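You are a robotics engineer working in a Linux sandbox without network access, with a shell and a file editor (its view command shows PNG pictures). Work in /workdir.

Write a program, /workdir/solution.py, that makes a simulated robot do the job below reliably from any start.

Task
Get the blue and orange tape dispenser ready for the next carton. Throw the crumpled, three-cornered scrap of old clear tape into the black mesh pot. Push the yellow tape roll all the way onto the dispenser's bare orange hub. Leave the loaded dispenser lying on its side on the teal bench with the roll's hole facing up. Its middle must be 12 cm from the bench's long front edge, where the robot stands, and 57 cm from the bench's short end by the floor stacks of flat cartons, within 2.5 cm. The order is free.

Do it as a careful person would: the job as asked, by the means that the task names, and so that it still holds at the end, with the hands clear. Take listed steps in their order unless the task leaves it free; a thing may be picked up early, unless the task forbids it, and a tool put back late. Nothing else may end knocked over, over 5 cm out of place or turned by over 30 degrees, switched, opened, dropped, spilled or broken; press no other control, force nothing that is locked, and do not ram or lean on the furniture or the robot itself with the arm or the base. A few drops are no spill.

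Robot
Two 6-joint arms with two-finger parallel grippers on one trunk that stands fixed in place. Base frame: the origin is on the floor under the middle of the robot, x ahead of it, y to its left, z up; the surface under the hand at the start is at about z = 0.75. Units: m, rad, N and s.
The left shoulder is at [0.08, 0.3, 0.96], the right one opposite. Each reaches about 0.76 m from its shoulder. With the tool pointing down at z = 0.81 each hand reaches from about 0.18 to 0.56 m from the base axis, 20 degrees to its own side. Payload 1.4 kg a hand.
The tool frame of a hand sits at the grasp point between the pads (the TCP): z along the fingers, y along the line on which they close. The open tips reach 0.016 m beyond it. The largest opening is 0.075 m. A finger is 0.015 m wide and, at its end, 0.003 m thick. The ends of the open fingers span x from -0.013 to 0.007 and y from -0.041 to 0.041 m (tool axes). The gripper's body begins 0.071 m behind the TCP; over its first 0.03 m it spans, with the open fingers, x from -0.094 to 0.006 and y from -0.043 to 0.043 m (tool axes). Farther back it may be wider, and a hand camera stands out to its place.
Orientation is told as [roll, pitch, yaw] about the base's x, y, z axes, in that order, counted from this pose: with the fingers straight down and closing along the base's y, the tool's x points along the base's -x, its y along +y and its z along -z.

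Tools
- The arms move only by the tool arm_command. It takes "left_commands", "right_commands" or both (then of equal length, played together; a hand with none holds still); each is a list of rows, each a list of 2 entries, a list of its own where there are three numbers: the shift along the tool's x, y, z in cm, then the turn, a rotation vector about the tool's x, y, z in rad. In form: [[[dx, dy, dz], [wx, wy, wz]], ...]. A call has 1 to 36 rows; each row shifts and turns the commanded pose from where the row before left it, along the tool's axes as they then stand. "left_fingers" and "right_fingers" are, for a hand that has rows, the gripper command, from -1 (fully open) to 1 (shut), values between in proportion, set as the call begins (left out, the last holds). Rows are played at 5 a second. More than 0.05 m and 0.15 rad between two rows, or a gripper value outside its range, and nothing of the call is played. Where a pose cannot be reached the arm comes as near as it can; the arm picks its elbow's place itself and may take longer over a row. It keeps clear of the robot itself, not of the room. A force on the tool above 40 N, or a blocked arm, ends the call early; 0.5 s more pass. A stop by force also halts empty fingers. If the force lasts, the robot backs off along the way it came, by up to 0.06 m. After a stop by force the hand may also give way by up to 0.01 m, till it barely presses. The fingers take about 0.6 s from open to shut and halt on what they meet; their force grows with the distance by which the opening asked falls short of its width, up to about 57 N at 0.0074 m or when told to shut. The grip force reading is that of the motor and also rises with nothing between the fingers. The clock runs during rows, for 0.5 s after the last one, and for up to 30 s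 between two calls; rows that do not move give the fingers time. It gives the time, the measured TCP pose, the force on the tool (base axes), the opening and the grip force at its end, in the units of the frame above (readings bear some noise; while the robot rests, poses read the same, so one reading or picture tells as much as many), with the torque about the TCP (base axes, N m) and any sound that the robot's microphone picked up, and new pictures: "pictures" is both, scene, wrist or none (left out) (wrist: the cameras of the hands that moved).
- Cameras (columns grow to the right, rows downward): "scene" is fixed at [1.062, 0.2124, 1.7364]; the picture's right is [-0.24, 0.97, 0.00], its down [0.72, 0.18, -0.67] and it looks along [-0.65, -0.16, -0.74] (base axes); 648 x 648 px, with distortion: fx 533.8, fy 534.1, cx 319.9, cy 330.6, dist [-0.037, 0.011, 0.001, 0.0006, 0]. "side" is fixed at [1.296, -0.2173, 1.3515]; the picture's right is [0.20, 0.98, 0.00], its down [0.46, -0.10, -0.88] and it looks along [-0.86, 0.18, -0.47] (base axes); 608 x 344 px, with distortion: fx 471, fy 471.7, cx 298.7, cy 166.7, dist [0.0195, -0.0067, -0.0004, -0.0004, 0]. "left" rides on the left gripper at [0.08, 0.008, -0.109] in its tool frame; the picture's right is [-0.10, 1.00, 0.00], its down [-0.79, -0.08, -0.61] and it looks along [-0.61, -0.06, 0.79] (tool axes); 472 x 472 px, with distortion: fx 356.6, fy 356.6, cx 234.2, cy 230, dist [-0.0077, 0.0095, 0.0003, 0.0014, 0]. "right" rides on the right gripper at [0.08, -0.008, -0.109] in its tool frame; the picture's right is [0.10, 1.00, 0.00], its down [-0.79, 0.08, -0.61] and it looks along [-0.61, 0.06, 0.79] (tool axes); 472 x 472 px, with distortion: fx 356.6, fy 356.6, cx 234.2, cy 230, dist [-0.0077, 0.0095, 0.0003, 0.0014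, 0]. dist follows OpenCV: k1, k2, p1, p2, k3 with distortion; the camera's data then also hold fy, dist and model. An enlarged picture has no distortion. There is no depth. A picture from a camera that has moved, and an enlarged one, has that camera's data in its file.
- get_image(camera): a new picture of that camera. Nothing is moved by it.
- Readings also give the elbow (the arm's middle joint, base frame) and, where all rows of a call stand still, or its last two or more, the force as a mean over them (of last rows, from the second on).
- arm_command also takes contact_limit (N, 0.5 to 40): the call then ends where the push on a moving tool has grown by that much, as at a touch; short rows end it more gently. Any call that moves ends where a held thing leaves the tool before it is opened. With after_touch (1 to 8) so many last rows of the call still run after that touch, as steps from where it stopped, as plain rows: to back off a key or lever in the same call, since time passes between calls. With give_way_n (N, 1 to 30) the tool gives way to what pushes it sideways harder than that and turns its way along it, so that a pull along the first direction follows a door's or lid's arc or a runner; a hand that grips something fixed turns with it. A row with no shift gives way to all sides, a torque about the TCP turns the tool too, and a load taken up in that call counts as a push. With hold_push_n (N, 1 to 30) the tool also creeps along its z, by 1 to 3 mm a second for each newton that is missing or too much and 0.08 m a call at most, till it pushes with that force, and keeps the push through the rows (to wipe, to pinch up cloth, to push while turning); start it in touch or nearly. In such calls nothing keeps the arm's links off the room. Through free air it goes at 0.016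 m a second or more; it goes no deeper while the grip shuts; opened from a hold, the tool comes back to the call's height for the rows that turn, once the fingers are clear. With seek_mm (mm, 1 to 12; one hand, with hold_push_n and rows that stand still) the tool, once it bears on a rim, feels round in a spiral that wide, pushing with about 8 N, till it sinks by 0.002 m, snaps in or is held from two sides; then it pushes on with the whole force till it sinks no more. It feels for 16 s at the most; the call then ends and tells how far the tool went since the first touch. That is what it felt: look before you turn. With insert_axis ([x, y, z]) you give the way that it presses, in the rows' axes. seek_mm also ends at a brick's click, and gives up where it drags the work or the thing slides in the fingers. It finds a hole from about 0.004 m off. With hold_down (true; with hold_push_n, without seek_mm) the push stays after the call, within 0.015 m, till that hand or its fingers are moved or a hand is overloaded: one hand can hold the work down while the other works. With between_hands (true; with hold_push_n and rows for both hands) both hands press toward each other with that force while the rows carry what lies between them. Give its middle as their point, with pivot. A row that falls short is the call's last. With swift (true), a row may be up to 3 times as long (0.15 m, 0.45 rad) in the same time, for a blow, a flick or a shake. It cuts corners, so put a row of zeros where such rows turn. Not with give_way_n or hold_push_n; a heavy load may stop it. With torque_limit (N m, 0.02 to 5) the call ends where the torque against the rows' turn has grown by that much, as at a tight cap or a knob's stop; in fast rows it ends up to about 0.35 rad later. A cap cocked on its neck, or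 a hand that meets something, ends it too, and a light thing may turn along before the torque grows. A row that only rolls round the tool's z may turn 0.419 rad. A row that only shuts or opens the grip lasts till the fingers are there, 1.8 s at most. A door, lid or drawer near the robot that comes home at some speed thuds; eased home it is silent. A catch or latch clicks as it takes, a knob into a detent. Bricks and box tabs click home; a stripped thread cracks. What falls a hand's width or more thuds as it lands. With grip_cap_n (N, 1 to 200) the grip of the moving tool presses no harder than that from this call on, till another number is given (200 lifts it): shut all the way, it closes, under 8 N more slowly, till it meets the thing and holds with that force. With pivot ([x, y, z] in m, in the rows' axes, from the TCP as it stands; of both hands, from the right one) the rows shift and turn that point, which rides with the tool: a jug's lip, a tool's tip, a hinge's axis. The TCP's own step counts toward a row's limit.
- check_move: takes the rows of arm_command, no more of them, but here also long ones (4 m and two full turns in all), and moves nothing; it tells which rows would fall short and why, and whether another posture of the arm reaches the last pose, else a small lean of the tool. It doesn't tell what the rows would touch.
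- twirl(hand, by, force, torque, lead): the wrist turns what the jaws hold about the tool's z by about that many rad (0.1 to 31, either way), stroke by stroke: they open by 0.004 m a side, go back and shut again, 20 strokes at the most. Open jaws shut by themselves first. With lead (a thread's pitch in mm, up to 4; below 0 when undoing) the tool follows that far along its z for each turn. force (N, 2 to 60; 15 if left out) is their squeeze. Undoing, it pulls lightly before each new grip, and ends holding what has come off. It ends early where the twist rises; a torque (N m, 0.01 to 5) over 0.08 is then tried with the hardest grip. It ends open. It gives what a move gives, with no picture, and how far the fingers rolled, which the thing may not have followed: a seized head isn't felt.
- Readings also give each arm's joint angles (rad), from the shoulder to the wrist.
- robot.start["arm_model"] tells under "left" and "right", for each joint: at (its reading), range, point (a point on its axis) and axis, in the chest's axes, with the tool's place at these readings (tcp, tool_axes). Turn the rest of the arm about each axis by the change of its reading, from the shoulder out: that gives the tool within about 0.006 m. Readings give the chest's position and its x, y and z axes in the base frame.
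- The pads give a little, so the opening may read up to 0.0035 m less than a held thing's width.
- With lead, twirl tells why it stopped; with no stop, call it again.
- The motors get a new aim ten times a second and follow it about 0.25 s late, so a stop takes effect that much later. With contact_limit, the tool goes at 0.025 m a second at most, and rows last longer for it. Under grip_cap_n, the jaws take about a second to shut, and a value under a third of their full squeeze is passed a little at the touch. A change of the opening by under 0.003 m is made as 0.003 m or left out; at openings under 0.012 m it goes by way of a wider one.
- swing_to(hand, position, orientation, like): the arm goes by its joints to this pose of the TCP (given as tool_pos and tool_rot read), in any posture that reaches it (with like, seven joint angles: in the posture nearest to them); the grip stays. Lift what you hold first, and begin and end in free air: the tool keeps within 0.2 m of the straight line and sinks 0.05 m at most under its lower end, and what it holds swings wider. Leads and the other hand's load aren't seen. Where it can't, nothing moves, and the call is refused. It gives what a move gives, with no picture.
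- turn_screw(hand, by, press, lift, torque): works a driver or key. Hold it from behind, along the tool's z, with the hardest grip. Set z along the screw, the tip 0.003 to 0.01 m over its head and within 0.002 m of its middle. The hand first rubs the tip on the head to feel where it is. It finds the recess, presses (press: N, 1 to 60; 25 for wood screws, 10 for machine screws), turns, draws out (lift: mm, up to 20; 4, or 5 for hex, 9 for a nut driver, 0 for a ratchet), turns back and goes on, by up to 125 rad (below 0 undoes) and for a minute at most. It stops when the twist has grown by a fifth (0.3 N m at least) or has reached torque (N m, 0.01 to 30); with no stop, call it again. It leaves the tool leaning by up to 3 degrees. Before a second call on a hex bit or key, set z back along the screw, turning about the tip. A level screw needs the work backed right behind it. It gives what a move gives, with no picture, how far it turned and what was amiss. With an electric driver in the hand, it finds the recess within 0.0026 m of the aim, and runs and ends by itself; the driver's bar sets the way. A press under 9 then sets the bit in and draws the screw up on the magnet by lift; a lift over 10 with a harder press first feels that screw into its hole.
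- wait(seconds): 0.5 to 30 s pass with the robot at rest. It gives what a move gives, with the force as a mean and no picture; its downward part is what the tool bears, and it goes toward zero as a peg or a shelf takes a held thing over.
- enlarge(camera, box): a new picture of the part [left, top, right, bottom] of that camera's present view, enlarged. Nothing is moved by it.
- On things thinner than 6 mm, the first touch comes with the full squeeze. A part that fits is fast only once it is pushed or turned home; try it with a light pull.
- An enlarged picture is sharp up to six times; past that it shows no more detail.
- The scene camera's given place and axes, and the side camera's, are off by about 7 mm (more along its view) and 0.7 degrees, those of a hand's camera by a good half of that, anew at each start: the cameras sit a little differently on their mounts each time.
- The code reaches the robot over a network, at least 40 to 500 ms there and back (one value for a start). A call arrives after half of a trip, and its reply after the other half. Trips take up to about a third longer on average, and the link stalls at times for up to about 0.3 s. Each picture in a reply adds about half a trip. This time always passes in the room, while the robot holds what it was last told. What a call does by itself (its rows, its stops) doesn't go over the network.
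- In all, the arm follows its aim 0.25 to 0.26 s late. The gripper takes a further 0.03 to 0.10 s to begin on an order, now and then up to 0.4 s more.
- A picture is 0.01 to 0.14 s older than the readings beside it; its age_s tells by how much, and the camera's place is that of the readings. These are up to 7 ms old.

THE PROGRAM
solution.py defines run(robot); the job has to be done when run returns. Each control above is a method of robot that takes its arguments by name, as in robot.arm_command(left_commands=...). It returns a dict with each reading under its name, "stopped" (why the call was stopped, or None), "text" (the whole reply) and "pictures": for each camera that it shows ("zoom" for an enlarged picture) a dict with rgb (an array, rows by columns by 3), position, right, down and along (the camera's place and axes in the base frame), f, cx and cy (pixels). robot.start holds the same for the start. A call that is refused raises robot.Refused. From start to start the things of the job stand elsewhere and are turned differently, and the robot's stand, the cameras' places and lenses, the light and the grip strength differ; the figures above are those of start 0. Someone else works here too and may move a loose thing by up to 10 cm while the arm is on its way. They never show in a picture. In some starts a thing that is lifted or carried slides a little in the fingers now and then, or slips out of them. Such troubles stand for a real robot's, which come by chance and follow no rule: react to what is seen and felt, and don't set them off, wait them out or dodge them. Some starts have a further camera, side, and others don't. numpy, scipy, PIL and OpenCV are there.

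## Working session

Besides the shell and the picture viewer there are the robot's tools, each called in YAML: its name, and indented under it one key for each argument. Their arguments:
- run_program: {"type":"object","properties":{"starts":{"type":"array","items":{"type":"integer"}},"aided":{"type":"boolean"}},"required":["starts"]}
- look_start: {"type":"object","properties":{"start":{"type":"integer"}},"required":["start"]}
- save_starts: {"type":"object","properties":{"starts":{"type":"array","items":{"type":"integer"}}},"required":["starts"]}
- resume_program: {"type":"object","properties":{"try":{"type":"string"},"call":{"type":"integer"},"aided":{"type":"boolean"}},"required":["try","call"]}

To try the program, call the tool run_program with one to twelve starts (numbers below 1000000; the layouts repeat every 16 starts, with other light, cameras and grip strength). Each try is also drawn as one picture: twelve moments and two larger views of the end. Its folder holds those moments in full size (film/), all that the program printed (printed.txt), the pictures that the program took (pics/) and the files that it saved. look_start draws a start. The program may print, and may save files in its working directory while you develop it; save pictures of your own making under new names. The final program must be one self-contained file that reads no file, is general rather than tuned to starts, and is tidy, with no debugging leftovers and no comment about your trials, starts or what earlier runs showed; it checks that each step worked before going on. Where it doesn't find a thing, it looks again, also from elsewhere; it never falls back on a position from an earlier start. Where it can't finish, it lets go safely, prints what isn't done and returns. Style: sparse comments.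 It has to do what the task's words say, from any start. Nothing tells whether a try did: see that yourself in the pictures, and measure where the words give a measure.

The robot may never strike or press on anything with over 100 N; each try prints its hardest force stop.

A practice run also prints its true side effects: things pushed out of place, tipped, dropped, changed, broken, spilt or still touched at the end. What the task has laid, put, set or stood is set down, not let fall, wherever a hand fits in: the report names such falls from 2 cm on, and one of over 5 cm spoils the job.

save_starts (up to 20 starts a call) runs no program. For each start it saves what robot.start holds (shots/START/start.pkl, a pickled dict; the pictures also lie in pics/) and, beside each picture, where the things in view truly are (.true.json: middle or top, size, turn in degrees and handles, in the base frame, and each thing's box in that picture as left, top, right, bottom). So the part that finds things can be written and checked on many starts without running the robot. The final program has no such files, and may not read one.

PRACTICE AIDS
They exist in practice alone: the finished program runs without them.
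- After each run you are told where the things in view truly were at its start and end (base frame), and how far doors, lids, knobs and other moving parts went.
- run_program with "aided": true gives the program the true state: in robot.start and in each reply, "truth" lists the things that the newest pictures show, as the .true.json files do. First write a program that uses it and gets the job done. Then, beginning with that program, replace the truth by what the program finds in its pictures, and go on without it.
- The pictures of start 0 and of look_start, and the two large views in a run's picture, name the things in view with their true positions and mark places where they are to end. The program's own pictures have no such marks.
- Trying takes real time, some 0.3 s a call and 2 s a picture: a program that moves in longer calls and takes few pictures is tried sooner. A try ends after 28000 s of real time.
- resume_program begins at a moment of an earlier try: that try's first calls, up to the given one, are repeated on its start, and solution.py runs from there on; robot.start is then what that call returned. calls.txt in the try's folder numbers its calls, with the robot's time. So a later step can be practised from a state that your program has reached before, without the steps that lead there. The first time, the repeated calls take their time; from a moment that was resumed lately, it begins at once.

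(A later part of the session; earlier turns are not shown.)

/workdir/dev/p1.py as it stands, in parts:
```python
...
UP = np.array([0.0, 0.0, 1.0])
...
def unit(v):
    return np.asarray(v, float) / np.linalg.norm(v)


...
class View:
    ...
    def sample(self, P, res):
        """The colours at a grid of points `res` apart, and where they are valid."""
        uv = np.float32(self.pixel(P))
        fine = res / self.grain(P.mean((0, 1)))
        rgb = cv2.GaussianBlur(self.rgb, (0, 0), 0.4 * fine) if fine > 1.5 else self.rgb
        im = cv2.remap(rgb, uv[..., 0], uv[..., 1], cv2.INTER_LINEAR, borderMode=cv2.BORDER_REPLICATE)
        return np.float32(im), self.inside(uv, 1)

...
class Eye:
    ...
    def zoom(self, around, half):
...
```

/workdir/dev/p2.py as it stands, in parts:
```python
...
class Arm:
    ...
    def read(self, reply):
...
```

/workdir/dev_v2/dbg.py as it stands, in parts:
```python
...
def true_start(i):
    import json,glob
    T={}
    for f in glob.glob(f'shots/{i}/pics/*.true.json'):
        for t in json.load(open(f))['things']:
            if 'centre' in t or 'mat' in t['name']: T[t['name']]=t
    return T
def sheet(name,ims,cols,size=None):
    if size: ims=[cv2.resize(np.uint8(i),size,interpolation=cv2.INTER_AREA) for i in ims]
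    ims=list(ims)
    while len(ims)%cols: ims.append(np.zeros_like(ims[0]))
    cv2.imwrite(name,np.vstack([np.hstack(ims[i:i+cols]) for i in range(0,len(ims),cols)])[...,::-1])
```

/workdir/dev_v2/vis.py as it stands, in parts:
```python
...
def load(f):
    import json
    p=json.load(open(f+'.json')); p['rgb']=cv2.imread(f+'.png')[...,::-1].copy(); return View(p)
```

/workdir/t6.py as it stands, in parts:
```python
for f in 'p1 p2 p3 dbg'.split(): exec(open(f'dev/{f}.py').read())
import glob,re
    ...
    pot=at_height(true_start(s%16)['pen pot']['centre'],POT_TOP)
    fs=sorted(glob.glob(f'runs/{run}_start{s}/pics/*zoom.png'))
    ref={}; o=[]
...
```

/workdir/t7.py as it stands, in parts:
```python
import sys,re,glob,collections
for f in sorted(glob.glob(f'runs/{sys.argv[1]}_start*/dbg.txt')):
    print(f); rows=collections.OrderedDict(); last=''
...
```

run_program:
  starts: [200,201,202,203,204,205,206,207,208,209,210,211]

```text
start 200: the program ran to its end; ended at 145 s after 70 calls; force stops 0; side effects: none; picture: runs/018_start200/film.png
truly, at the start (base frame, m): crumpled tape scrap middle [0.289, -0.009, 0.755], turned 146.0 degrees; pen pot top [0.457, -0.248, 0.754], turned 166.0 degrees; tape hub middle [0.514, 0.028, 0.773], turned to -0.1 degrees (shut 0.0, open 360.0); tape dispenser middle [0.525, 0.003, 0.78], turned 118.0 degrees; teal bench mat top [0.43, 0.12, 0.75], turned -90.0 degrees; pen pot middle [0.457, -0.248, 0.799], turned 166.0 degrees; new tape roll middle [0.45, 0.2, 0.774], turned -90.0 degrees; marker pen middle [0.5, 0.45, 0.759], turned -90.0 degrees; sleeve offcut middle [0.605, -0.36, 0.751], turned -90.0 degrees; sleeve offcut middle [0.632, -0.298, 0.75], turned -89.0 degrees; sleeve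 offcut middle [0.63, -0.289, 0.747], turned -90.0 degrees; sleeve offcut middle [0.635, -0.246, 0.747], turned -90.0 degrees; sleeve offcut middle [0.649, -0.345, 0.747], turned -90.0 degrees; sleeve offcut middle [0.671, -0.244, 0.747], turned -90.0 degrees; tape brake middle [0.473, 0.006, 0.78], turned to -0.0 degrees (shut 0.0, open 7.0); sleeve snippet middle [0.608, 0.536, 0.751], turned -90.0 degrees
truly, at the end (base frame, m): crumpled tape scrap middle [0.456, -0.248, 0.78], turned 75.0 degrees; pen pot top [0.457, -0.248, 0.754], turned 166.0 degrees; tape hub middle [0.355, 0.082, 0.773], turned to 2.6 degrees (shut 0.0, open 360.0); tape dispenser middle [0.367, 0.058, 0.78], turned 120.0 degrees; teal bench mat top [0.43, 0.12, 0.75], turned -90.0 degrees; marker pen middle [0.5, 0.45, 0.759], turned -90.0 degrees; pen pot middle [0.457, -0.248, 0.799], turned 166.0 degrees; sleeve offcut middle [0.605, -0.36, 0.751], turned -90.0 degrees; sleeve snippet middle [0.608, 0.536, 0.751], turned -90.0 degrees
truly, parts that move: tape hub turns from 0 (shut) to 360 (open) degrees: -0.1 at the start, -0.1 to 3.2 on the way, 2.6 at the end; tape brake turns from 0 (shut) to 7 (open) degrees: -0 at the start, -0 to -0 on the way, -0 at the end; pressure roller turns from 0 (shut) to 360 (open) degrees: 0 at the start, -0.1 to 0 on the way, -0 at the end
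STEP bin_scrap
STEP place_dispenser
STEP load_roll
Done.

start 201: the program ran to its end; ended at 148 s after 69 calls; force stops 0; side effects: none; picture: runs/018_start201/film.png
truly, at the start (base frame, m): crumpled tape scrap middle [0.38, -0.093, 0.755], turned 14.0 degrees; pen pot top [0.476, -0.134, 0.754], turned 7.0 degrees; tape hub middle [0.531, 0.045, 0.773], turned to -0.1 degrees (shut 0.0, open 360.0); tape dispenser middle [0.542, 0.02, 0.78], turned 118.0 degrees; teal bench mat top [0.43, 0.12, 0.75], turned -90.0 degrees; new tape roll middle [0.45, 0.2, 0.774], turned -90.0 degrees; pen pot middle [0.476, -0.134, 0.799], turned 7.0 degrees; marker pen middle [0.5, 0.45, 0.759], turned -90.0 degrees; sleeve offcut middle [0.605, -0.36, 0.751], turned -90.0 degrees; sleeve offcut middle [0.632, -0.298, 0.75], turned -89.0 degrees; sleeve offcut middle [0.63, -0.289, 0.747], turned -90.0 degrees; sleeve offcut middle [0.635, -0.246, 0.747], turned -90.0 degrees; sleeve offcut middle [0.649, -0.345, 0.747], turned -90.0 degrees; sleeve offcut middle [0.671, -0.244, 0.747], turned -90.0 degrees; tape brake middle [0.49, 0.023, 0.78], turned to -0.0 degrees (shut 0.0, open 7.0); sleeve snippet middle [0.608, 0.536, 0.751], turned -90.0 degrees
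truly, at the end (base frame, m): crumpled tape scrap middle [0.474, -0.138, 0.773], turned -80.0 degrees; pen pot top [0.476, -0.134, 0.754], turned 7.0 degrees; tape hub middle [0.352, 0.078, 0.773], turned to 1.9 degrees (shut 0.0, open 360.0); tape dispenser middle [0.364, 0.054, 0.78], turned 122.0 degrees; teal bench mat top [0.43, 0.12, 0.75], turned -90.0 degrees; marker pen middle [0.5, 0.45, 0.759], turned -90.0 degrees
truly, parts that move: tape hub turns from 0 (shut) to 360 (open) degrees: -0.1 at the start, -0.3 to 2.5 on the way, 1.9 at the end; tape brake turns from 0 (shut) to 7 (open) degrees: -0 at the start, -0 to -0 on the way, -0 at the end; pressure roller turns from 0 (shut) to 360 (open) degrees: 0 at the start, 0 to 0 on the way, 0 at the end
STEP bin_scrap
STEP place_dispenser
STEP load_roll
Done.

start 202: the program ran to its end; ended at 156 s after 69 calls; force stops 0; side effects: none; picture: runs/018_start202/film.png
truly, at the start (base frame, m): crumpled tape scrap middle [0.359, -0.073, 0.755], turned 77.0 degrees; pen pot top [0.48, -0.238, 0.754], turned -96.0 degrees; tape hub middle [0.54, -0.009, 0.773], turned to 0.0 degrees (shut 0.0, open 360.0); tape dispenser middle [0.552, -0.034, 0.78], turned 120.0 degrees; teal bench mat top [0.43, 0.07, 0.75], turned -90.0 degrees; pen pot middle [0.48, -0.238, 0.799], turned -96.0 degrees; marker pen middle [0.5, 0.4, 0.759], turned -90.0 degrees; new tape roll middle [0.45, 0.15, 0.774], turned -90.0 degrees; sleeve offcut middle [0.605, -0.41, 0.751], turned -90.0 degrees; sleeve offcut middle [0.63, -0.339, 0.747], turned -90.0 degrees; sleeve offcut middle [0.632, -0.348, 0.75], turned -89.0 degrees; sleeve offcut middle [0.635, -0.296, 0.747], turned -90.0 degrees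; sleeve offcut middle [0.649, -0.395, 0.747], turned -90.0 degrees; tape brake middle [0.5, -0.032, 0.78], turned to -0.0 degrees (shut 0.0, open 7.0); sleeve offcut middle [0.671, -0.294, 0.747], turned -90.0 degrees; sleeve offcut middle [0.663, -0.156, 0.745], turned -90.0 degrees
truly, at the end (base frame, m): crumpled tape scrap middle [0.479, -0.238, 0.78], turned 53.0 degrees; pen pot top [0.48, -0.238, 0.754], turned -96.0 degrees; tape hub middle [0.357, 0.038, 0.773], turned to -0.3 degrees (shut 0.0, open 360.0); tape dispenser middle [0.371, 0.015, 0.78], turned 125.0 degrees; teal bench mat top [0.43, 0.07, 0.75], turned -90.0 degrees; marker pen middle [0.5, 0.4, 0.759], turned -90.0 degrees; pen pot middle [0.48, -0.238, 0.799], turned -96.0 degrees; sleeve offcut middle [0.605, -0.41, 0.751], turned -90.0 degrees
truly, parts that move: tape hub turns from 0 (shut) to 360 (open) degrees: 0 at the start, -1.8 to 1.8 on the way, -0.3 at the end; tape brake turns from 0 (shut) to 7 (open) degrees: -0 at the start, -0 to -0 on the way, -0 at the end; pressure roller turns from 0 (shut) to 360 (open) degrees: 0 at the start, 0 to 0 on the way, 0 at the end
STEP bin_scrap
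STEP place_dispenser
STEP load_roll
Done.

start 203: the program ran to its end; ended at 140 s after 70 calls; force stops 0; side effects: none; picture: runs/018_start203/film.png
truly, at the start (base frame, m): crumpled tape scrap middle [0.439, -0.148, 0.755], turned 91.0 degrees; pen pot top [0.461, -0.241, 0.754], turned 83.0 degrees; tape hub middle [0.488, 0.002, 0.773], turned to -0.1 degrees (shut 0.0, open 360.0); tape dispenser middle [0.499, -0.023, 0.78], turned 118.0 degrees; teal bench mat top [0.48, 0.07, 0.75], turned -90.0 degrees; pen pot middle [0.461, -0.241, 0.799], turned 83.0 degrees; new tape roll middle [0.5, 0.15, 0.774], turned -90.0 degrees; marker pen middle [0.55, 0.4, 0.759], turned -90.0 degrees; tape brake middle [0.447, -0.02, 0.78], turned to -0.0 degrees (shut 0.0, open 7.0); sleeve offcut middle [0.655, -0.41, 0.751], turned -90.0 degrees; pressure roller middle [0.554, -0.051, 0.78], turned to 0.0 degrees (shut 0.0, open 360.0); sleeve offcut middle [0.68, -0.339, 0.747], turned -90.0 degrees; sleeve offcut middle [0.682, -0.348, 0.75], turned -89.0 degrees; sleeve offcut middle [0.685, -0.296, 0.747], turned -90.0 degrees; sleeve offcut middle [0.699, -0.395, 0.747], turned -90.0 degrees; sleeve snippet middle [0.658, 0.486, 0.751], turned -90.0 degrees
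truly, at the end (base frame, m): crumpled tape scrap middle [0.46, -0.242, 0.78], turned 80.0 degrees; pen pot top [0.461, -0.241, 0.754], turned 83.0 degrees; tape hub middle [0.407, 0.037, 0.773], turned to -0.8 degrees (shut 0.0, open 360.0); tape dispenser middle [0.419, 0.013, 0.78], turned 122.0 degrees; teal bench mat top [0.48, 0.07, 0.75], turned -90.0 degrees; pen pot middle [0.461, -0.241, 0.799], turned 83.0 degrees; marker pen middle [0.55, 0.4, 0.759], turned -90.0 degrees
truly, parts that move: tape hub turns from 0 (shut) to 360 (open) degrees: -0.1 at the start, -0.8 to 5.4 on the way, -0.8 at the end; tape brake turns from 0 (shut) to 7 (open) degrees: -0 at the start, -0 to -0 on the way, -0 at the end; pressure roller turns from 0 (shut) to 360 (open) degrees: 0 at the start, 0 to 0.4 on the way, 0.4 at the end
STEP bin_scrap
STEP place_dispenser
STEP load_roll
Done.

start 204: the program ran to its end; ended at 175 s after 71 calls; force stops 0; side effects: none; picture: runs/018_start204/film.png
truly, at the start (base frame, m): crumpled tape scrap middle [0.321, -0.084, 0.755], turned 30.0 degrees; pen pot top [0.344, -0.228, 0.754], turned 14.0 degrees; tape hub middle [0.49, -0.006, 0.773], turned to 0.0 degrees (shut 0.0, open 360.0); tape dispenser middle [0.502, -0.031, 0.78], turned 120.0 degrees; teal bench mat top [0.38, 0.07, 0.75], turned -90.0 degrees; pen pot middle [0.344, -0.228, 0.799], turned 14.0 degrees; marker pen middle [0.45, 0.4, 0.759], turned -90.0 degrees; new tape roll middle [0.4, 0.15, 0.774], turned -90.0 degrees; sleeve offcut middle [0.58, -0.339, 0.747], turned -90.0 degrees; sleeve offcut middle [0.555, -0.41, 0.751], turned -90.0 degrees; sleeve offcut middle [0.585, -0.296, 0.747], turned -90.0 degrees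; sleeve offcut middle [0.582, -0.348, 0.75], turned -89.0 degrees; sleeve offcut middle [0.599, -0.395, 0.747], turned -90.0 degrees; sleeve offcut middle [0.621, -0.294, 0.747], turned -90.0 degrees; sleeve snippet middle [0.558, 0.486, 0.751], turned -90.0 degrees; sleeve offcut middle [0.613, -0.156, 0.745], turned -90.0 degrees
truly, at the end (base frame, m): crumpled tape scrap middle [0.342, -0.232, 0.781], turned -77.0 degrees; pen pot top [0.344, -0.228, 0.754], turned 14.0 degrees; tape hub middle [0.301, 0.028, 0.773], turned to -0.4 degrees (shut 0.0, open 360.0); tape dispenser middle [0.314, 0.005, 0.78], turned 124.0 degrees; teal bench mat top [0.38, 0.07, 0.75], turned -90.0 degrees; marker pen middle [0.45, 0.4, 0.759], turned -90.0 degrees; pen pot middle [0.344, -0.228, 0.799], turned 14.0 degrees; sleeve offcut middle [0.555, -0.41, 0.751], turned -90.0 degrees; sleeve snippet middle [0.558, 0.486, 0.751], turned -90.0 degrees; sleeve offcut middle [0.582, -0.348, 0.75], turned -89.0 degrees; sleeve offcut middle [0.599, -0.395, 0.747], turned -90.0 degrees; sleeve offcut middle [0.58, -0.339, 0.747], turned -90.0 degrees
truly, parts that move: tape hub turns from 0 (shut) to 360 (open) degrees: 0 at the start, -0.4 to 1.3 on the way, -0.4 at the end; tape brake turns from 0 (shut) to 7 (open) degrees: -0 at the start, -0 to -0 on the way, -0 at the end; pressure roller turns from 0 (shut) to 360 (open) degrees: 0 at the start, 0 to 0.2 on the way, 0.2 at the end
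STEP bin_scrap
STEP place_dispenser
STEP load_roll
Done.

start 205: the program ran to its end; ended at 73 s after 33 calls; force stops 0; side effects: none; picture: runs/018_start205/film.png
truly, at the start (base frame, m): crumpled tape scrap middle [0.277, -0.072, 0.755], turned -139.0 degrees; pen pot top [0.477, -0.203, 0.754], turned -85.0 degrees; tape hub middle [0.441, -0.04, 0.773], turned to -0.1 degrees (shut 0.0, open 360.0); tape dispenser middle [0.452, -0.065, 0.78], turned 118.0 degrees; teal bench mat top [0.38, 0.02, 0.75], turned -90.0 degrees; marker pen middle [0.45, 0.35, 0.759], turned -90.0 degrees; pen pot middle [0.477, -0.203, 0.799], turned -85.0 degrees; new tape roll middle [0.4, 0.1, 0.774], turned -90.0 degrees; sleeve offcut middle [0.585, -0.346, 0.747], turned -90.0 degrees; sleeve offcut middle [0.58, -0.389, 0.747], turned -90.0 degrees; sleeve offcut middle [0.582, -0.398, 0.75], turned -89.0 degrees; sleeve snippet middle [0.558, 0.436, 0.751], turned -90.0 degrees; sleeve offcut middle [0.555, -0.46, 0.751], turned -90.0 degrees; pressure roller middle [0.507, -0.093, 0.78], turned to 0.0 degrees (shut 0.0, open 360.0); tape brake middle [0.4, -0.062, 0.78], turned to -0.0 degrees (shut 0.0, open 7.0); sleeve offcut middle [0.621, -0.344, 0.747], turned -90.0 degrees
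truly, at the end (base frame, m): crumpled tape scrap middle [0.277, -0.072, 0.755], turned -139.0 degrees; pen pot top [0.477, -0.203, 0.754], turned -85.0 degrees; tape hub middle [0.441, -0.04, 0.773], turned to -0.1 degrees (shut 0.0, open 360.0); tape dispenser middle [0.452, -0.065, 0.78], turned 118.0 degrees; teal bench mat top [0.38, 0.02, 0.75], turned -90.0 degrees; marker pen middle [0.45, 0.35, 0.759], turned -90.0 degrees; sleeve snippet middle [0.558, 0.436, 0.751], turned -90.0 degrees; sleeve offcut middle [0.555, -0.46, 0.751], turned -90.0 degrees; pen pot middle [0.477, -0.203, 0.799], turned -85.0 degrees; sleeve offcut middle [0.582, -0.398, 0.75], turned -89.0 degrees; sleeve offcut middle [0.58, -0.389, 0.747], turned -90.0 degrees
truly, parts that move: tape hub turns from 0 (shut) to 360 (open) degrees: -0.1 at the start, -0.1 to -0.1 on the way, -0.1 at the end; pressure roller turns from 0 (shut) to 360 (open) degrees: 0 at the start, 0 to 0 on the way, 0 at the end; tape brake turns from 0 (shut) to 7 (open) degrees: -0 at the start, -0 to -0 on the way, -0 at the end
STEP bin_scrap
the fingers met something
STEP bin_scrap
Traceback (most recent call last):
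  File "solution.py", line 1303, in run
    action()
    ~~~~~~^^
  File "solution.py", line 1284, in work
    step()
    ~~~~^^
  File "solution.py", line 1058, in bin_scrap
    c, turned = self.sight_scrap(arm, c, a)
                ~~~~~~~~~~~~~~~~^^^^^^^^^^^
  File "solution.py", line 1046, in sight_scrap
    print('     scrap', round(score, 2), (1000 * (seen - c)).round(1), round(np.degrees(wrap(turned - a))))  #DBG
                                                  ~~~~~^~~
TypeError: unsupported operand type(s) for -: 'NoneType' and 'float'
Not done: the scrap is not seen in the pot; the dispenser is not on its place; the roll is not home on the hub

start 206: the program ran to its end; ended at 148 s after 69 calls; force stops 0; side effects: none; picture: runs/018_start206/film.png
truly, at the start (base frame, m): crumpled tape scrap middle [0.363, -0.192, 0.755], turned 142.0 degrees; pen pot top [0.488, -0.255, 0.754], turned 111.0 degrees; tape hub middle [0.504, 0.073, 0.773], turned to -0.1 degrees (shut 0.0, open 360.0); tape dispenser middle [0.515, 0.048, 0.78], turned 118.0 degrees; teal bench mat top [0.43, 0.12, 0.75], turned -90.0 degrees; pen pot middle [0.488, -0.255, 0.799], turned 111.0 degrees; new tape roll middle [0.45, 0.2, 0.774], turned -90.0 degrees; marker pen middle [0.5, 0.45, 0.759], turned -90.0 degrees; sleeve offcut middle [0.605, -0.36, 0.751], turned -90.0 degrees; sleeve offcut middle [0.632, -0.298, 0.75], turned -89.0 degrees; sleeve offcut middle [0.63, -0.289, 0.747], turned -90.0 degrees; tape brake middle [0.463, 0.051, 0.78], turned to -0.0 degrees (shut 0.0, open 7.0); sleeve offcut middle [0.635, -0.246, 0.747], turned -90.0 degrees; sleeve offcut middle [0.649, -0.345, 0.747], turned -90.0 degrees; sleeve offcut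 middle [0.671, -0.244, 0.747], turned -90.0 degrees; sleeve snippet middle [0.608, 0.536, 0.751], turned -90.0 degrees
truly, at the end (base frame, m): crumpled tape scrap middle [0.487, -0.255, 0.781], turned 55.0 degrees; pen pot top [0.488, -0.255, 0.754], turned 112.0 degrees; tape hub middle [0.351, 0.079, 0.773], turned to 9.1 degrees (shut 0.0, open 360.0); tape dispenser middle [0.362, 0.054, 0.78], turned 119.0 degrees; teal bench mat top [0.43, 0.12, 0.75], turned -90.0 degrees; marker pen middle [0.5, 0.45, 0.759], turned -90.0 degrees; pen pot middle [0.488, -0.255, 0.799], turned 112.0 degrees; sleeve snippet middle [0.608, 0.536, 0.751], turned -90.0 degrees
truly, parts that move: tape hub turns from 0 (shut) to 360 (open) degrees: -0.1 at the start, -0.1 to 9.5 on the way, 9.1 at the end; tape brake turns from 0 (shut) to 7 (open) degrees: -0 at the start, -0 to -0 on the way, -0 at the end; pressure roller turns from 0 (shut) to 360 (open) degrees: 0 at the start, 0 to 0.1 on the way, 0.1 at the end
STEP bin_scrap
STEP place_dispenser
STEP load_roll
Done.

start 207: the program ran to its end; ended at 148 s after 70 calls; force stops 0; side effects: none; picture: runs/018_start207/film.png
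truly, at the start (base frame, m): crumpled tape scrap middle [0.339, -0.092, 0.755], turned 96.0 degrees; pen pot top [0.498, -0.168, 0.754], turned -78.0 degrees; tape hub middle [0.415, 0.056, 0.773], turned to -0.1 degrees (shut 0.0, open 360.0); tape dispenser middle [0.426, 0.031, 0.78], turned 118.0 degrees; teal bench mat top [0.38, 0.12, 0.75], turned -90.0 degrees; new tape roll middle [0.4, 0.2, 0.774], turned -90.0 degrees; pen pot middle [0.498, -0.168, 0.799], turned -78.0 degrees; marker pen middle [0.45, 0.45, 0.759], turned -90.0 degrees; sleeve offcut middle [0.555, -0.36, 0.751], turned -90.0 degrees; sleeve offcut middle [0.582, -0.298, 0.75], turned -89.0 degrees; sleeve offcut middle [0.58, -0.289, 0.747], turned -90.0 degrees; sleeve offcut middle [0.585, -0.246, 0.747], turned -90.0 degrees; sleeve offcut middle [0.599, -0.345, 0.747], turned -90.0 degrees; sleeve offcut middle [0.621, -0.244, 0.747], turned -90.0 degrees; tape brake middle [0.374, 0.034, 0.78], turned to -0.0 degrees (shut 0.0, open 7.0); sleeve offcut middle [0.613, -0.106, 0.745], turned -90.0 degrees
truly, at the end (base frame, m): crumpled tape scrap middle [0.503, -0.169, 0.772], turned -112.0 degrees; pen pot top [0.498, -0.168, 0.754], turned -78.0 degrees; tape hub middle [0.308, 0.082, 0.773], turned to 1.4 degrees (shut 0.0, open 360.0); tape dispenser middle [0.319, 0.058, 0.78], turned 120.0 degrees; teal bench mat top [0.38, 0.12, 0.75], turned -90.0 degrees; marker pen middle [0.45, 0.45, 0.759], turned -90.0 degrees; sleeve offcut middle [0.555, -0.36, 0.751], turned -90.0 degrees
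truly, parts that move: tape hub turns from 0 (shut) to 360 (open) degrees: -0.1 at the start, -0.1 to 4.1 on the way, 1.4 at the end; tape brake turns from 0 (shut) to 7 (open) degrees: -0 at the start, -0 to -0 on the way, -0 at the end; pressure roller turns from 0 (shut) to 360 (open) degrees: 0 at the start, 0 to 0.2 on the way, 0.2 at the end
STEP bin_scrap
STEP place_dispenser
STEP load_roll
Done.

start 208: the program ran to its end; ended at 147 s after 70 calls; force stops 0; side effects: none; picture: runs/018_start208/film.png
truly, at the start (base frame, m): crumpled tape scrap middle [0.361, -0.091, 0.755], turned -90.0 degrees; pen pot top [0.519, -0.156, 0.754], turned -122.0 degrees; tape hub middle [0.506, 0.025, 0.773], turned to -0.1 degrees (shut 0.0, open 360.0); tape dispenser middle [0.517, 0.0, 0.78], turned 118.0 degrees; teal bench mat top [0.43, 0.07, 0.75], turned -90.0 degrees; marker pen middle [0.5, 0.4, 0.759], turned -90.0 degrees; new tape roll middle [0.45, 0.15, 0.774], turned -90.0 degrees; pen pot middle [0.519, -0.156, 0.799], turned -122.0 degrees; sleeve offcut middle [0.605, -0.41, 0.751], turned -90.0 degrees; sleeve offcut middle [0.63, -0.339, 0.747], turned -90.0 degrees; sleeve offcut middle [0.632, -0.348, 0.75], turned -89.0 degrees; sleeve offcut middle [0.635, -0.296, 0.747], turned -90.0 degrees; sleeve offcut middle [0.649, -0.395, 0.747], turned -90.0 degrees; sleeve offcut middle [0.671, -0.294, 0.747], turned -90.0 degrees; tape brake middle [0.465, 0.003, 0.78], turned to -0.0 degrees (shut 0.0, open 7.0); sleeve offcut middle [0.663, -0.156, 0.745], turned -90.0 degrees
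truly, at the end (base frame, m): crumpled tape scrap middle [0.515, -0.15, 0.774], turned 144.0 degrees; pen pot top [0.519, -0.156, 0.754], turned -122.0 degrees; tape hub middle [0.355, 0.04, 0.773], turned to 7.0 degrees (shut 0.0, open 360.0); tape dispenser middle [0.368, 0.016, 0.78], turned 122.0 degrees; teal bench mat top [0.43, 0.07, 0.75], turned -90.0 degrees; marker pen middle [0.5, 0.4, 0.759], turned -90.0 degrees; sleeve offcut middle [0.605, -0.41, 0.751], turned -90.0 degrees
truly, parts that move: tape hub turns from 0 (shut) to 360 (open) degrees: -0.1 at the start, -0.1 to 7 on the way, 7 at the end; tape brake turns from 0 (shut) to 7 (open) degrees: -0 at the start, -0 to -0 on the way, -0 at the end; pressure roller turns from 0 (shut) to 360 (open) degrees: 0 at the start, 0 to 0.2 on the way, 0.2 at the end
STEP bin_scrap
STEP place_dispenser
STEP load_roll
Done.

start 209: the program ran to its end; ended at 163 s after 70 calls; force stops 0; side effects: none; picture: runs/018_start209/film.png
truly, at the start (base frame, m): crumpled tape scrap middle [0.384, -0.057, 0.755], turned -164.0 degrees; tape hub middle [0.517, 0.01, 0.773], turned to -0.1 degrees (shut 0.0, open 360.0); tape dispenser middle [0.528, -0.015, 0.78], turned 118.0 degrees; teal bench mat top [0.43, 0.07, 0.75], turned -90.0 degrees; pen pot middle [0.43, -0.284, 0.799], turned 39.0 degrees; marker pen middle [0.5, 0.4, 0.759], turned -90.0 degrees; new tape roll middle [0.45, 0.15, 0.774], turned -90.0 degrees; sleeve offcut middle [0.605, -0.41, 0.751], turned -90.0 degrees; sleeve offcut middle [0.63, -0.339, 0.747], turned -90.0 degrees; sleeve offcut middle [0.632, -0.348, 0.75], turned -89.0 degrees; sleeve offcut middle [0.635, -0.296, 0.747], turned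 -90.0 degrees; sleeve offcut middle [0.649, -0.395, 0.747], turned -90.0 degrees; sleeve offcut middle [0.671, -0.294, 0.747], turned -90.0 degrees; sleeve snippet middle [0.608, 0.486, 0.751], turned -90.0 degrees; tape brake middle [0.476, -0.012, 0.78], turned to -0.0 degrees (shut 0.0, open 7.0); sleeve offcut middle [0.663, -0.156, 0.745], turned -90.0 degrees
truly, at the end (base frame, m): crumpled tape scrap middle [0.429, -0.286, 0.781], turned 93.0 degrees; pen pot top [0.43, -0.284, 0.754], turned 40.0 degrees; tape hub middle [0.356, 0.031, 0.773], turned to -3.4 degrees (shut 0.0, open 360.0); tape dispenser middle [0.368, 0.007, 0.78], turned 122.0 degrees; teal bench mat top [0.43, 0.07, 0.75], turned -90.0 degrees; pen pot middle [0.43, -0.284, 0.799], turned 40.0 degrees; marker pen middle [0.5, 0.4, 0.759], turned -90.0 degrees; sleeve snippet middle [0.608, 0.486, 0.751], turned -90.0 degrees; sleeve offcut middle [0.605, -0.41, 0.751], turned -90.0 degrees
truly, parts that move: tape hub turns from 0 (shut) to 360 (open) degrees: -0.1 at the start, -3.5 to -0.1 on the way, -3.4 at the end; tape brake turns from 0 (shut) to 7 (open) degrees: -0 at the start, -0 to -0 on the way, -0 at the end; pressure roller turns from 0 (shut) to 360 (open) degrees: 0 at the start, -0.1 to 0 on the way, -0 at the end
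STEP bin_scrap
STEP place_dispenser
STEP load_roll
Done.

start 210: the program ran to its end; ended at 150 s after 70 calls; force stops 0; side effects: none; picture: runs/018_start210/film.png
truly, at the start (base frame, m): crumpled tape scrap middle [0.327, -0.034, 0.755], turned 10.0 degrees; pen pot top [0.526, -0.232, 0.754], turned 61.0 degrees; tape hub middle [0.513, -0.012, 0.773], turned to -0.1 degrees (shut 0.0, open 360.0); tape dispenser middle [0.524, -0.037, 0.78], turned 118.0 degrees; teal bench mat top [0.43, 0.07, 0.75], turned -90.0 degrees; pen pot middle [0.526, -0.232, 0.799], turned 61.0 degrees; marker pen middle [0.5, 0.4, 0.759], turned -90.0 degrees; new tape roll middle [0.45, 0.15, 0.774], turned -90.0 degrees; sleeve offcut middle [0.605, -0.41, 0.751], turned -90.0 degrees; sleeve offcut middle [0.63, -0.339, 0.747], turned -90.0 degrees; sleeve offcut middle [0.632, -0.348, 0.75], turned -89.0 degrees; sleeve offcut middle [0.635, -0.296, 0.747], turned -90.0 degrees; tape brake middle [0.472, -0.034, 0.78], turned to -0.0 degrees (shut 0.0, open 7.0); sleeve offcut middle [0.649, -0.395, 0.747], turned -90.0 degrees; sleeve offcut middle [0.671, -0.294, 0.747], turned -90.0 degrees; sleeve snippet middle [0.608, 0.486, 0.751], turned -90.0 degrees
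truly, at the end (base frame, m): crumpled tape scrap middle [0.527, -0.231, 0.772], turned 127.0 degrees; pen pot top [0.526, -0.232, 0.754], turned 61.0 degrees; tape hub middle [0.353, 0.036, 0.773], turned to -1.1 degrees (shut 0.0, open 360.0); tape dispenser middle [0.368, 0.013, 0.78], turned 128.0 degrees; teal bench mat top [0.43, 0.07, 0.75], turned -90.0 degrees; marker pen middle [0.5, 0.4, 0.759], turned -90.0 degrees; pen pot middle [0.526, -0.232, 0.799], turned 61.0 degrees; sleeve snippet middle [0.608, 0.486, 0.751], turned -90.0 degrees; sleeve offcut middle [0.605, -0.41, 0.751], turned -90.0 degrees
truly, parts that move: tape hub turns from 0 (shut) to 360 (open) degrees: -0.1 at the start, -1.3 to 3.8 on the way, -1.1 at the end; tape brake turns from 0 (shut) to 7 (open) degrees: -0 at the start, -0 to -0 on the way, -0 at the end; pressure roller turns from 0 (shut) to 360 (open) degrees: 0 at the start, -0.3 to 0 on the way, -0.1 at the end
STEP bin_scrap
STEP place_dispenser
STEP load_roll
Done.

start 211: the program ran to its end; ended at 209 s after 89 calls; force stops 0; side effects: none; picture: runs/018_start211/film.png
truly, at the start (base frame, m): crumpled tape scrap middle [0.406, -0.015, 0.755], turned 144.0 degrees; pen pot top [0.519, -0.251, 0.754], turned 152.0 degrees; tape hub middle [0.561, 0.072, 0.773], turned to -0.1 degrees (shut 0.0, open 360.0); tape dispenser middle [0.572, 0.047, 0.78], turned 118.0 degrees; teal bench mat top [0.48, 0.12, 0.75], turned -90.0 degrees; pen pot middle [0.519, -0.251, 0.799], turned 152.0 degrees; new tape roll middle [0.5, 0.2, 0.774], turned -90.0 degrees; marker pen middle [0.55, 0.45, 0.759], turned -90.0 degrees; sleeve offcut middle [0.655, -0.36, 0.751], turned -90.0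 degrees; tape brake middle [0.52, 0.05, 0.78], turned to -0.0 degrees (shut 0.0, open 7.0); sleeve offcut middle [0.68, -0.289, 0.747], turned -90.0 degrees; sleeve offcut middle [0.682, -0.298, 0.75], turned -89.0 degrees; sleeve offcut middle [0.685, -0.246, 0.747], turned -90.0 degrees; sleeve offcut middle [0.699, -0.345, 0.747], turned -90.0 degrees; sleeve offcut middle [0.721, -0.244, 0.747], turned -90.0 degrees; sleeve snippet middle [0.658, 0.536, 0.751], turned -90.0 degrees
truly, at the end (base frame, m): crumpled tape scrap middle [0.517, -0.251, 0.781], turned 48.0 degrees; pen pot top [0.519, -0.251, 0.754], turned 152.0 degrees; tape hub middle [0.403, 0.045, 0.773], turned to -105.0 degrees (shut 0.0, open 360.0); tape dispenser middle [0.423, 0.062, 0.78], turned -136.0 degrees; teal bench mat top [0.48, 0.12, 0.75], turned -90.0 degrees; marker pen middle [0.55, 0.45, 0.759], turned -90.0 degrees; pen pot middle [0.519, -0.251, 0.799], turned 152.0 degrees
truly, parts that move: tape hub turns from 0 (shut) to 360 (open) degrees: -0.1 at the start, -110.1 to 3.1 on the way, -105 at the end; tape brake turns from 0 (shut) to 7 (open) degrees: -0 at the start, -0 to -0 on the way, -0 at the end; pressure roller turns from 0 (shut) to 360 (open) degrees: 0 at the start, -4 to 0 on the way, -3.1 at the end
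STEP bin_scrap
STEP place_dispenser
STEP place_dispenser
the ring in the hand cannot be made out
STEP place_dispenser
STEP load_roll
Done.
```

```bash
cd /workdir && cat > ends.py <<'E'
import sys,glob,cv2,numpy as np,re
for f in 'p1 p2 p3 dbg'.split(): exec(open(f'dev/{f}.py').read())
print=builtins.print
ims=[]
for d in sorted(glob.glob(f'runs/{sys.argv[1]}_start*'),key=lambda d:int(d.split('start')[1])):
    zs=sorted(glob.glob(d+'/pics/*zoom.png'))
    vs=[load(z) for z in zs[-2:]]; v=max(vs,key=lambda v:v.pos[2]-v.pos[0])
    M=np.array(true_start(int(d.split('start')[1])%16)['teal bench mat']['top'])
    c=M+[0,-0.18,0.03]; dd=unit(c-v.pos); r=unit(np.cross(dd,UP)); u=np.cross(dd,r)
    P=c+np.linspace(-0.27,0.27,400)[None,:,None]*r+np.linspace(-0.15,0.15,222)[:,None,None]*u
    im=np.uint8(v.sample(P,0.00135)[0]).copy()
    t=open(d+'/dbg.txt').read()
    seat=re.findall(r'seat (\S+)',t); off=re.findall(r'off (\[.*\])\n',''.join(l for l in open(d+'/dbg.txt') if 'scene:' in l))
    cv2.putText(im,f"{d.split('start')[1]} seat {seat[-1:]} off {off[-1:]}",(3,12),0,0.42,(255,255,0),1); ims.append(im)
    print(d.split('_')[1],'pot',re.findall(r'pot (0\.\d+) \[[^\]]*0\.\]',t),'in',[int(x) for x in re.findall(r'in pot (\d+)',t) if x!='0'][:4],'bottom',re.findall(r'roll bottom \[(.*)\] (\S+) hub inside (\S{,4})',t),'left',[x.split()[-1] for x in re.findall(r'left behind \[?([^\]\n]*)',t)],'seat',re.findall(r'seat (\S+ \S+)',t))
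sheet('v/a.png',ims,4)
E
python ends.py 018; awk '/STEP bin_scrap/{f=1} f' runs/018_start205/dbg.txt | cut -c1-170; grep calibrated runs/018_start205/dbg.txt
```

```text
start200 pot ['0.56'] in [322, 171, 145, 172] bottom [(' -2.2  -0.5 -16.7', '0.1', '0.17')] left ['-4.', '-13.4'] seat ['12.5 0.62']
start201 pot ['0.59'] in [179, 245, 211, 238] bottom [(' -2.5  -0.8 -15.9', '0.4', '0.17')] left ['-2.3', '-10.9'] seat ['12.5 0.55']
start202 pot ['0.51'] in [302, 173, 147, 173] bottom [(' -1.5   0.2 -15.8', '0.4', '0.2')] left ['-0.1', '-8.8'] seat ['12.5 0.55']
start203 pot ['0.63'] in [350, 97, 63, 77] bottom [(' -1.1  -0.5 -17.1', '0.3', '0.17')] left ['-0.8', '-11.4'] seat ['11.0 0.55']
start204 pot ['0.73'] in [340, 195, 70, 190] bottom [(' -1.3  -0.6 -17.6', '0.2', '0.16')] left ['-2.9', '-11.2'] seat ['12.6 0.57']
start205 pot [] in [] bottom [] left [] seat []
start206 pot ['0.44'] in [310, 234, 127, 235] bottom [(' -1.5   0.2 -17.1', '0.2', '0.17')] left ['-0.7', '-9.6'] seat ['12.4 0.53']
start207 pot ['0.4'] in [319, 204, 206, 204] bottom [(' -2.6  -0.7 -15.8', '0.2', '0.18')] left ['-3.3', '-9.3'] seat ['12.6 0.58']
start208 pot ['0.49'] in [138, 41, 42, 38] bottom [(' -1.4  -0.7 -16.1', '0.1', '0.19')] left ['0.3', '-8.1'] seat ['12.3 0.57']
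start209 pot ['0.65'] in [345, 224, 64, 222] bottom [(' -1.3   0.3 -15.2', '0.0', '0.17')] left ['-1.5', '-12.4'] seat ['12.7 0.55']
start210 pot ['0.53'] in [230, 184, 14, 183] bottom [(' -2.2  -0.4 -17.3', '0.5', '0.18')] left ['0.1', '-6.4'] seat ['12.3 0.58']
start211 pot ['0.57'] in [237, 25, 205, 22] bottom [('  0.9  -1.4 -15.9', '0.2', '0.10')] left ['-8.2', '-1.8', '-10.4'] seat ['13.5 0.54']
STEP bin_scrap
  plan the scrap 0.2 ['right', 0.0, 1.0] [132] [(0, np.float64(0.0))]
   move right 56.8 [ 0.2771 -0.07    0.8766] miss [-2.6  1.9  0.6] [0.2 0.2 0.3] f [0.0, -0.3, 1.1] op 0.042
     scrap 1.0 [-9.  8.  0.] 0
   move right 58.8 [ 0.2709 -0.0656  0.8084] miss [ 0.2 -1.7 14.4] [0.1 0.2 0. ] f [1.7, 0.7, 1.0] op 0.042
     scrap 0.99 [0. 0. 0.] 0
   move right 60.4 [ 0.2682 -0.0704  0.8071] miss [-2.4 -6.5 44.1] [-0.8  0.6  0.1] f [0.5, 1.4, -1.2] op 0.042
the fingers met something
   move right 67.0 [ 0.2256 -0.494   1.0109] miss [ 5.6 -3.9 50.9] [-0.4  0.3  0.1] f [1.4, -1.1, 0.0] op 0.042
survey 29.0 67.0
     ring roll 60 [0.4075 0.0922 0.7979] [-0.05 -0.01] 0.74
     ring hub 131 [ 0.4497 -0.0484  0.792 ] [-0.27 -0.03] 1.0
     yaw 0.03 98 True
     yaw 0.83 120 False
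     pot 0.78 [ 0.4897 -0.2088  0.848 ]
     in pot 0
     scrap 0.99 [ 0.2877 -0.0808  0.755 ] 132
     ring roll 113 [0.4047 0.0936 0.7966] [0.17 0.04] 1.0
     ring hub 98 [ 0.4353 -0.0437  0.7855] [0.82 0.11] 0.71
     yaw 0.0 0 True
     yaw 0.76 118 False
     pot 0.82 [ 0.4857 -0.2128  0.848 ]
     in pot 0
     scrap 0.98 [ 0.2897 -0.0828  0.755 ] 132
   move right 70.0 [ 0.2247 -0.4912  1.0118] miss [ 4.7 -1.1 51.8] [-0.3  0.   0.1] f [4.0, -3.6, 3.2] op 0.042
  scene: roll [0.4075 0.0922 0.7979] hub [ 0.4505 -0.0474  0.7938] 120 loaded False pot [ 0.4897 -0.2088  0.848 ] scrap (array([ 0.2877, -0.0808,  0.755 ]), np.float64(2.
STEP bin_scrap
  plan the scrap 0.2 ['right', 0.0, 1.0] [132] [(0, np.float64(0.0))]
   move right 71.6 [ 0.2365 -0.4827  1.0428] miss [ -43.1 -410.8  166.8] [  -0.4    0.1 -176. ] f [-3.4, 2.6, -2.9] op 0.042
   move right 72.7 [ 0.24   -0.4779  1.0432] miss [20.  12.2 83.2] [0.2 0.4 3.4] f [2.3, -2.9, 1.6] op 0.042
Not done: the scrap is not seen in the pot; the dispenser is not on its place; the roll is not home on the hub
  calibrated left 6 [-0.1  3.  -4.   3.3  1.6 -0.7] mount [-3.6 -1.   5. ] worst 1.8
  calibrated right 6 [-2.1  2.  -2.4  3.1  0.7 -1.6] mount [-4.6 -1.   1.1] worst 1.5
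```

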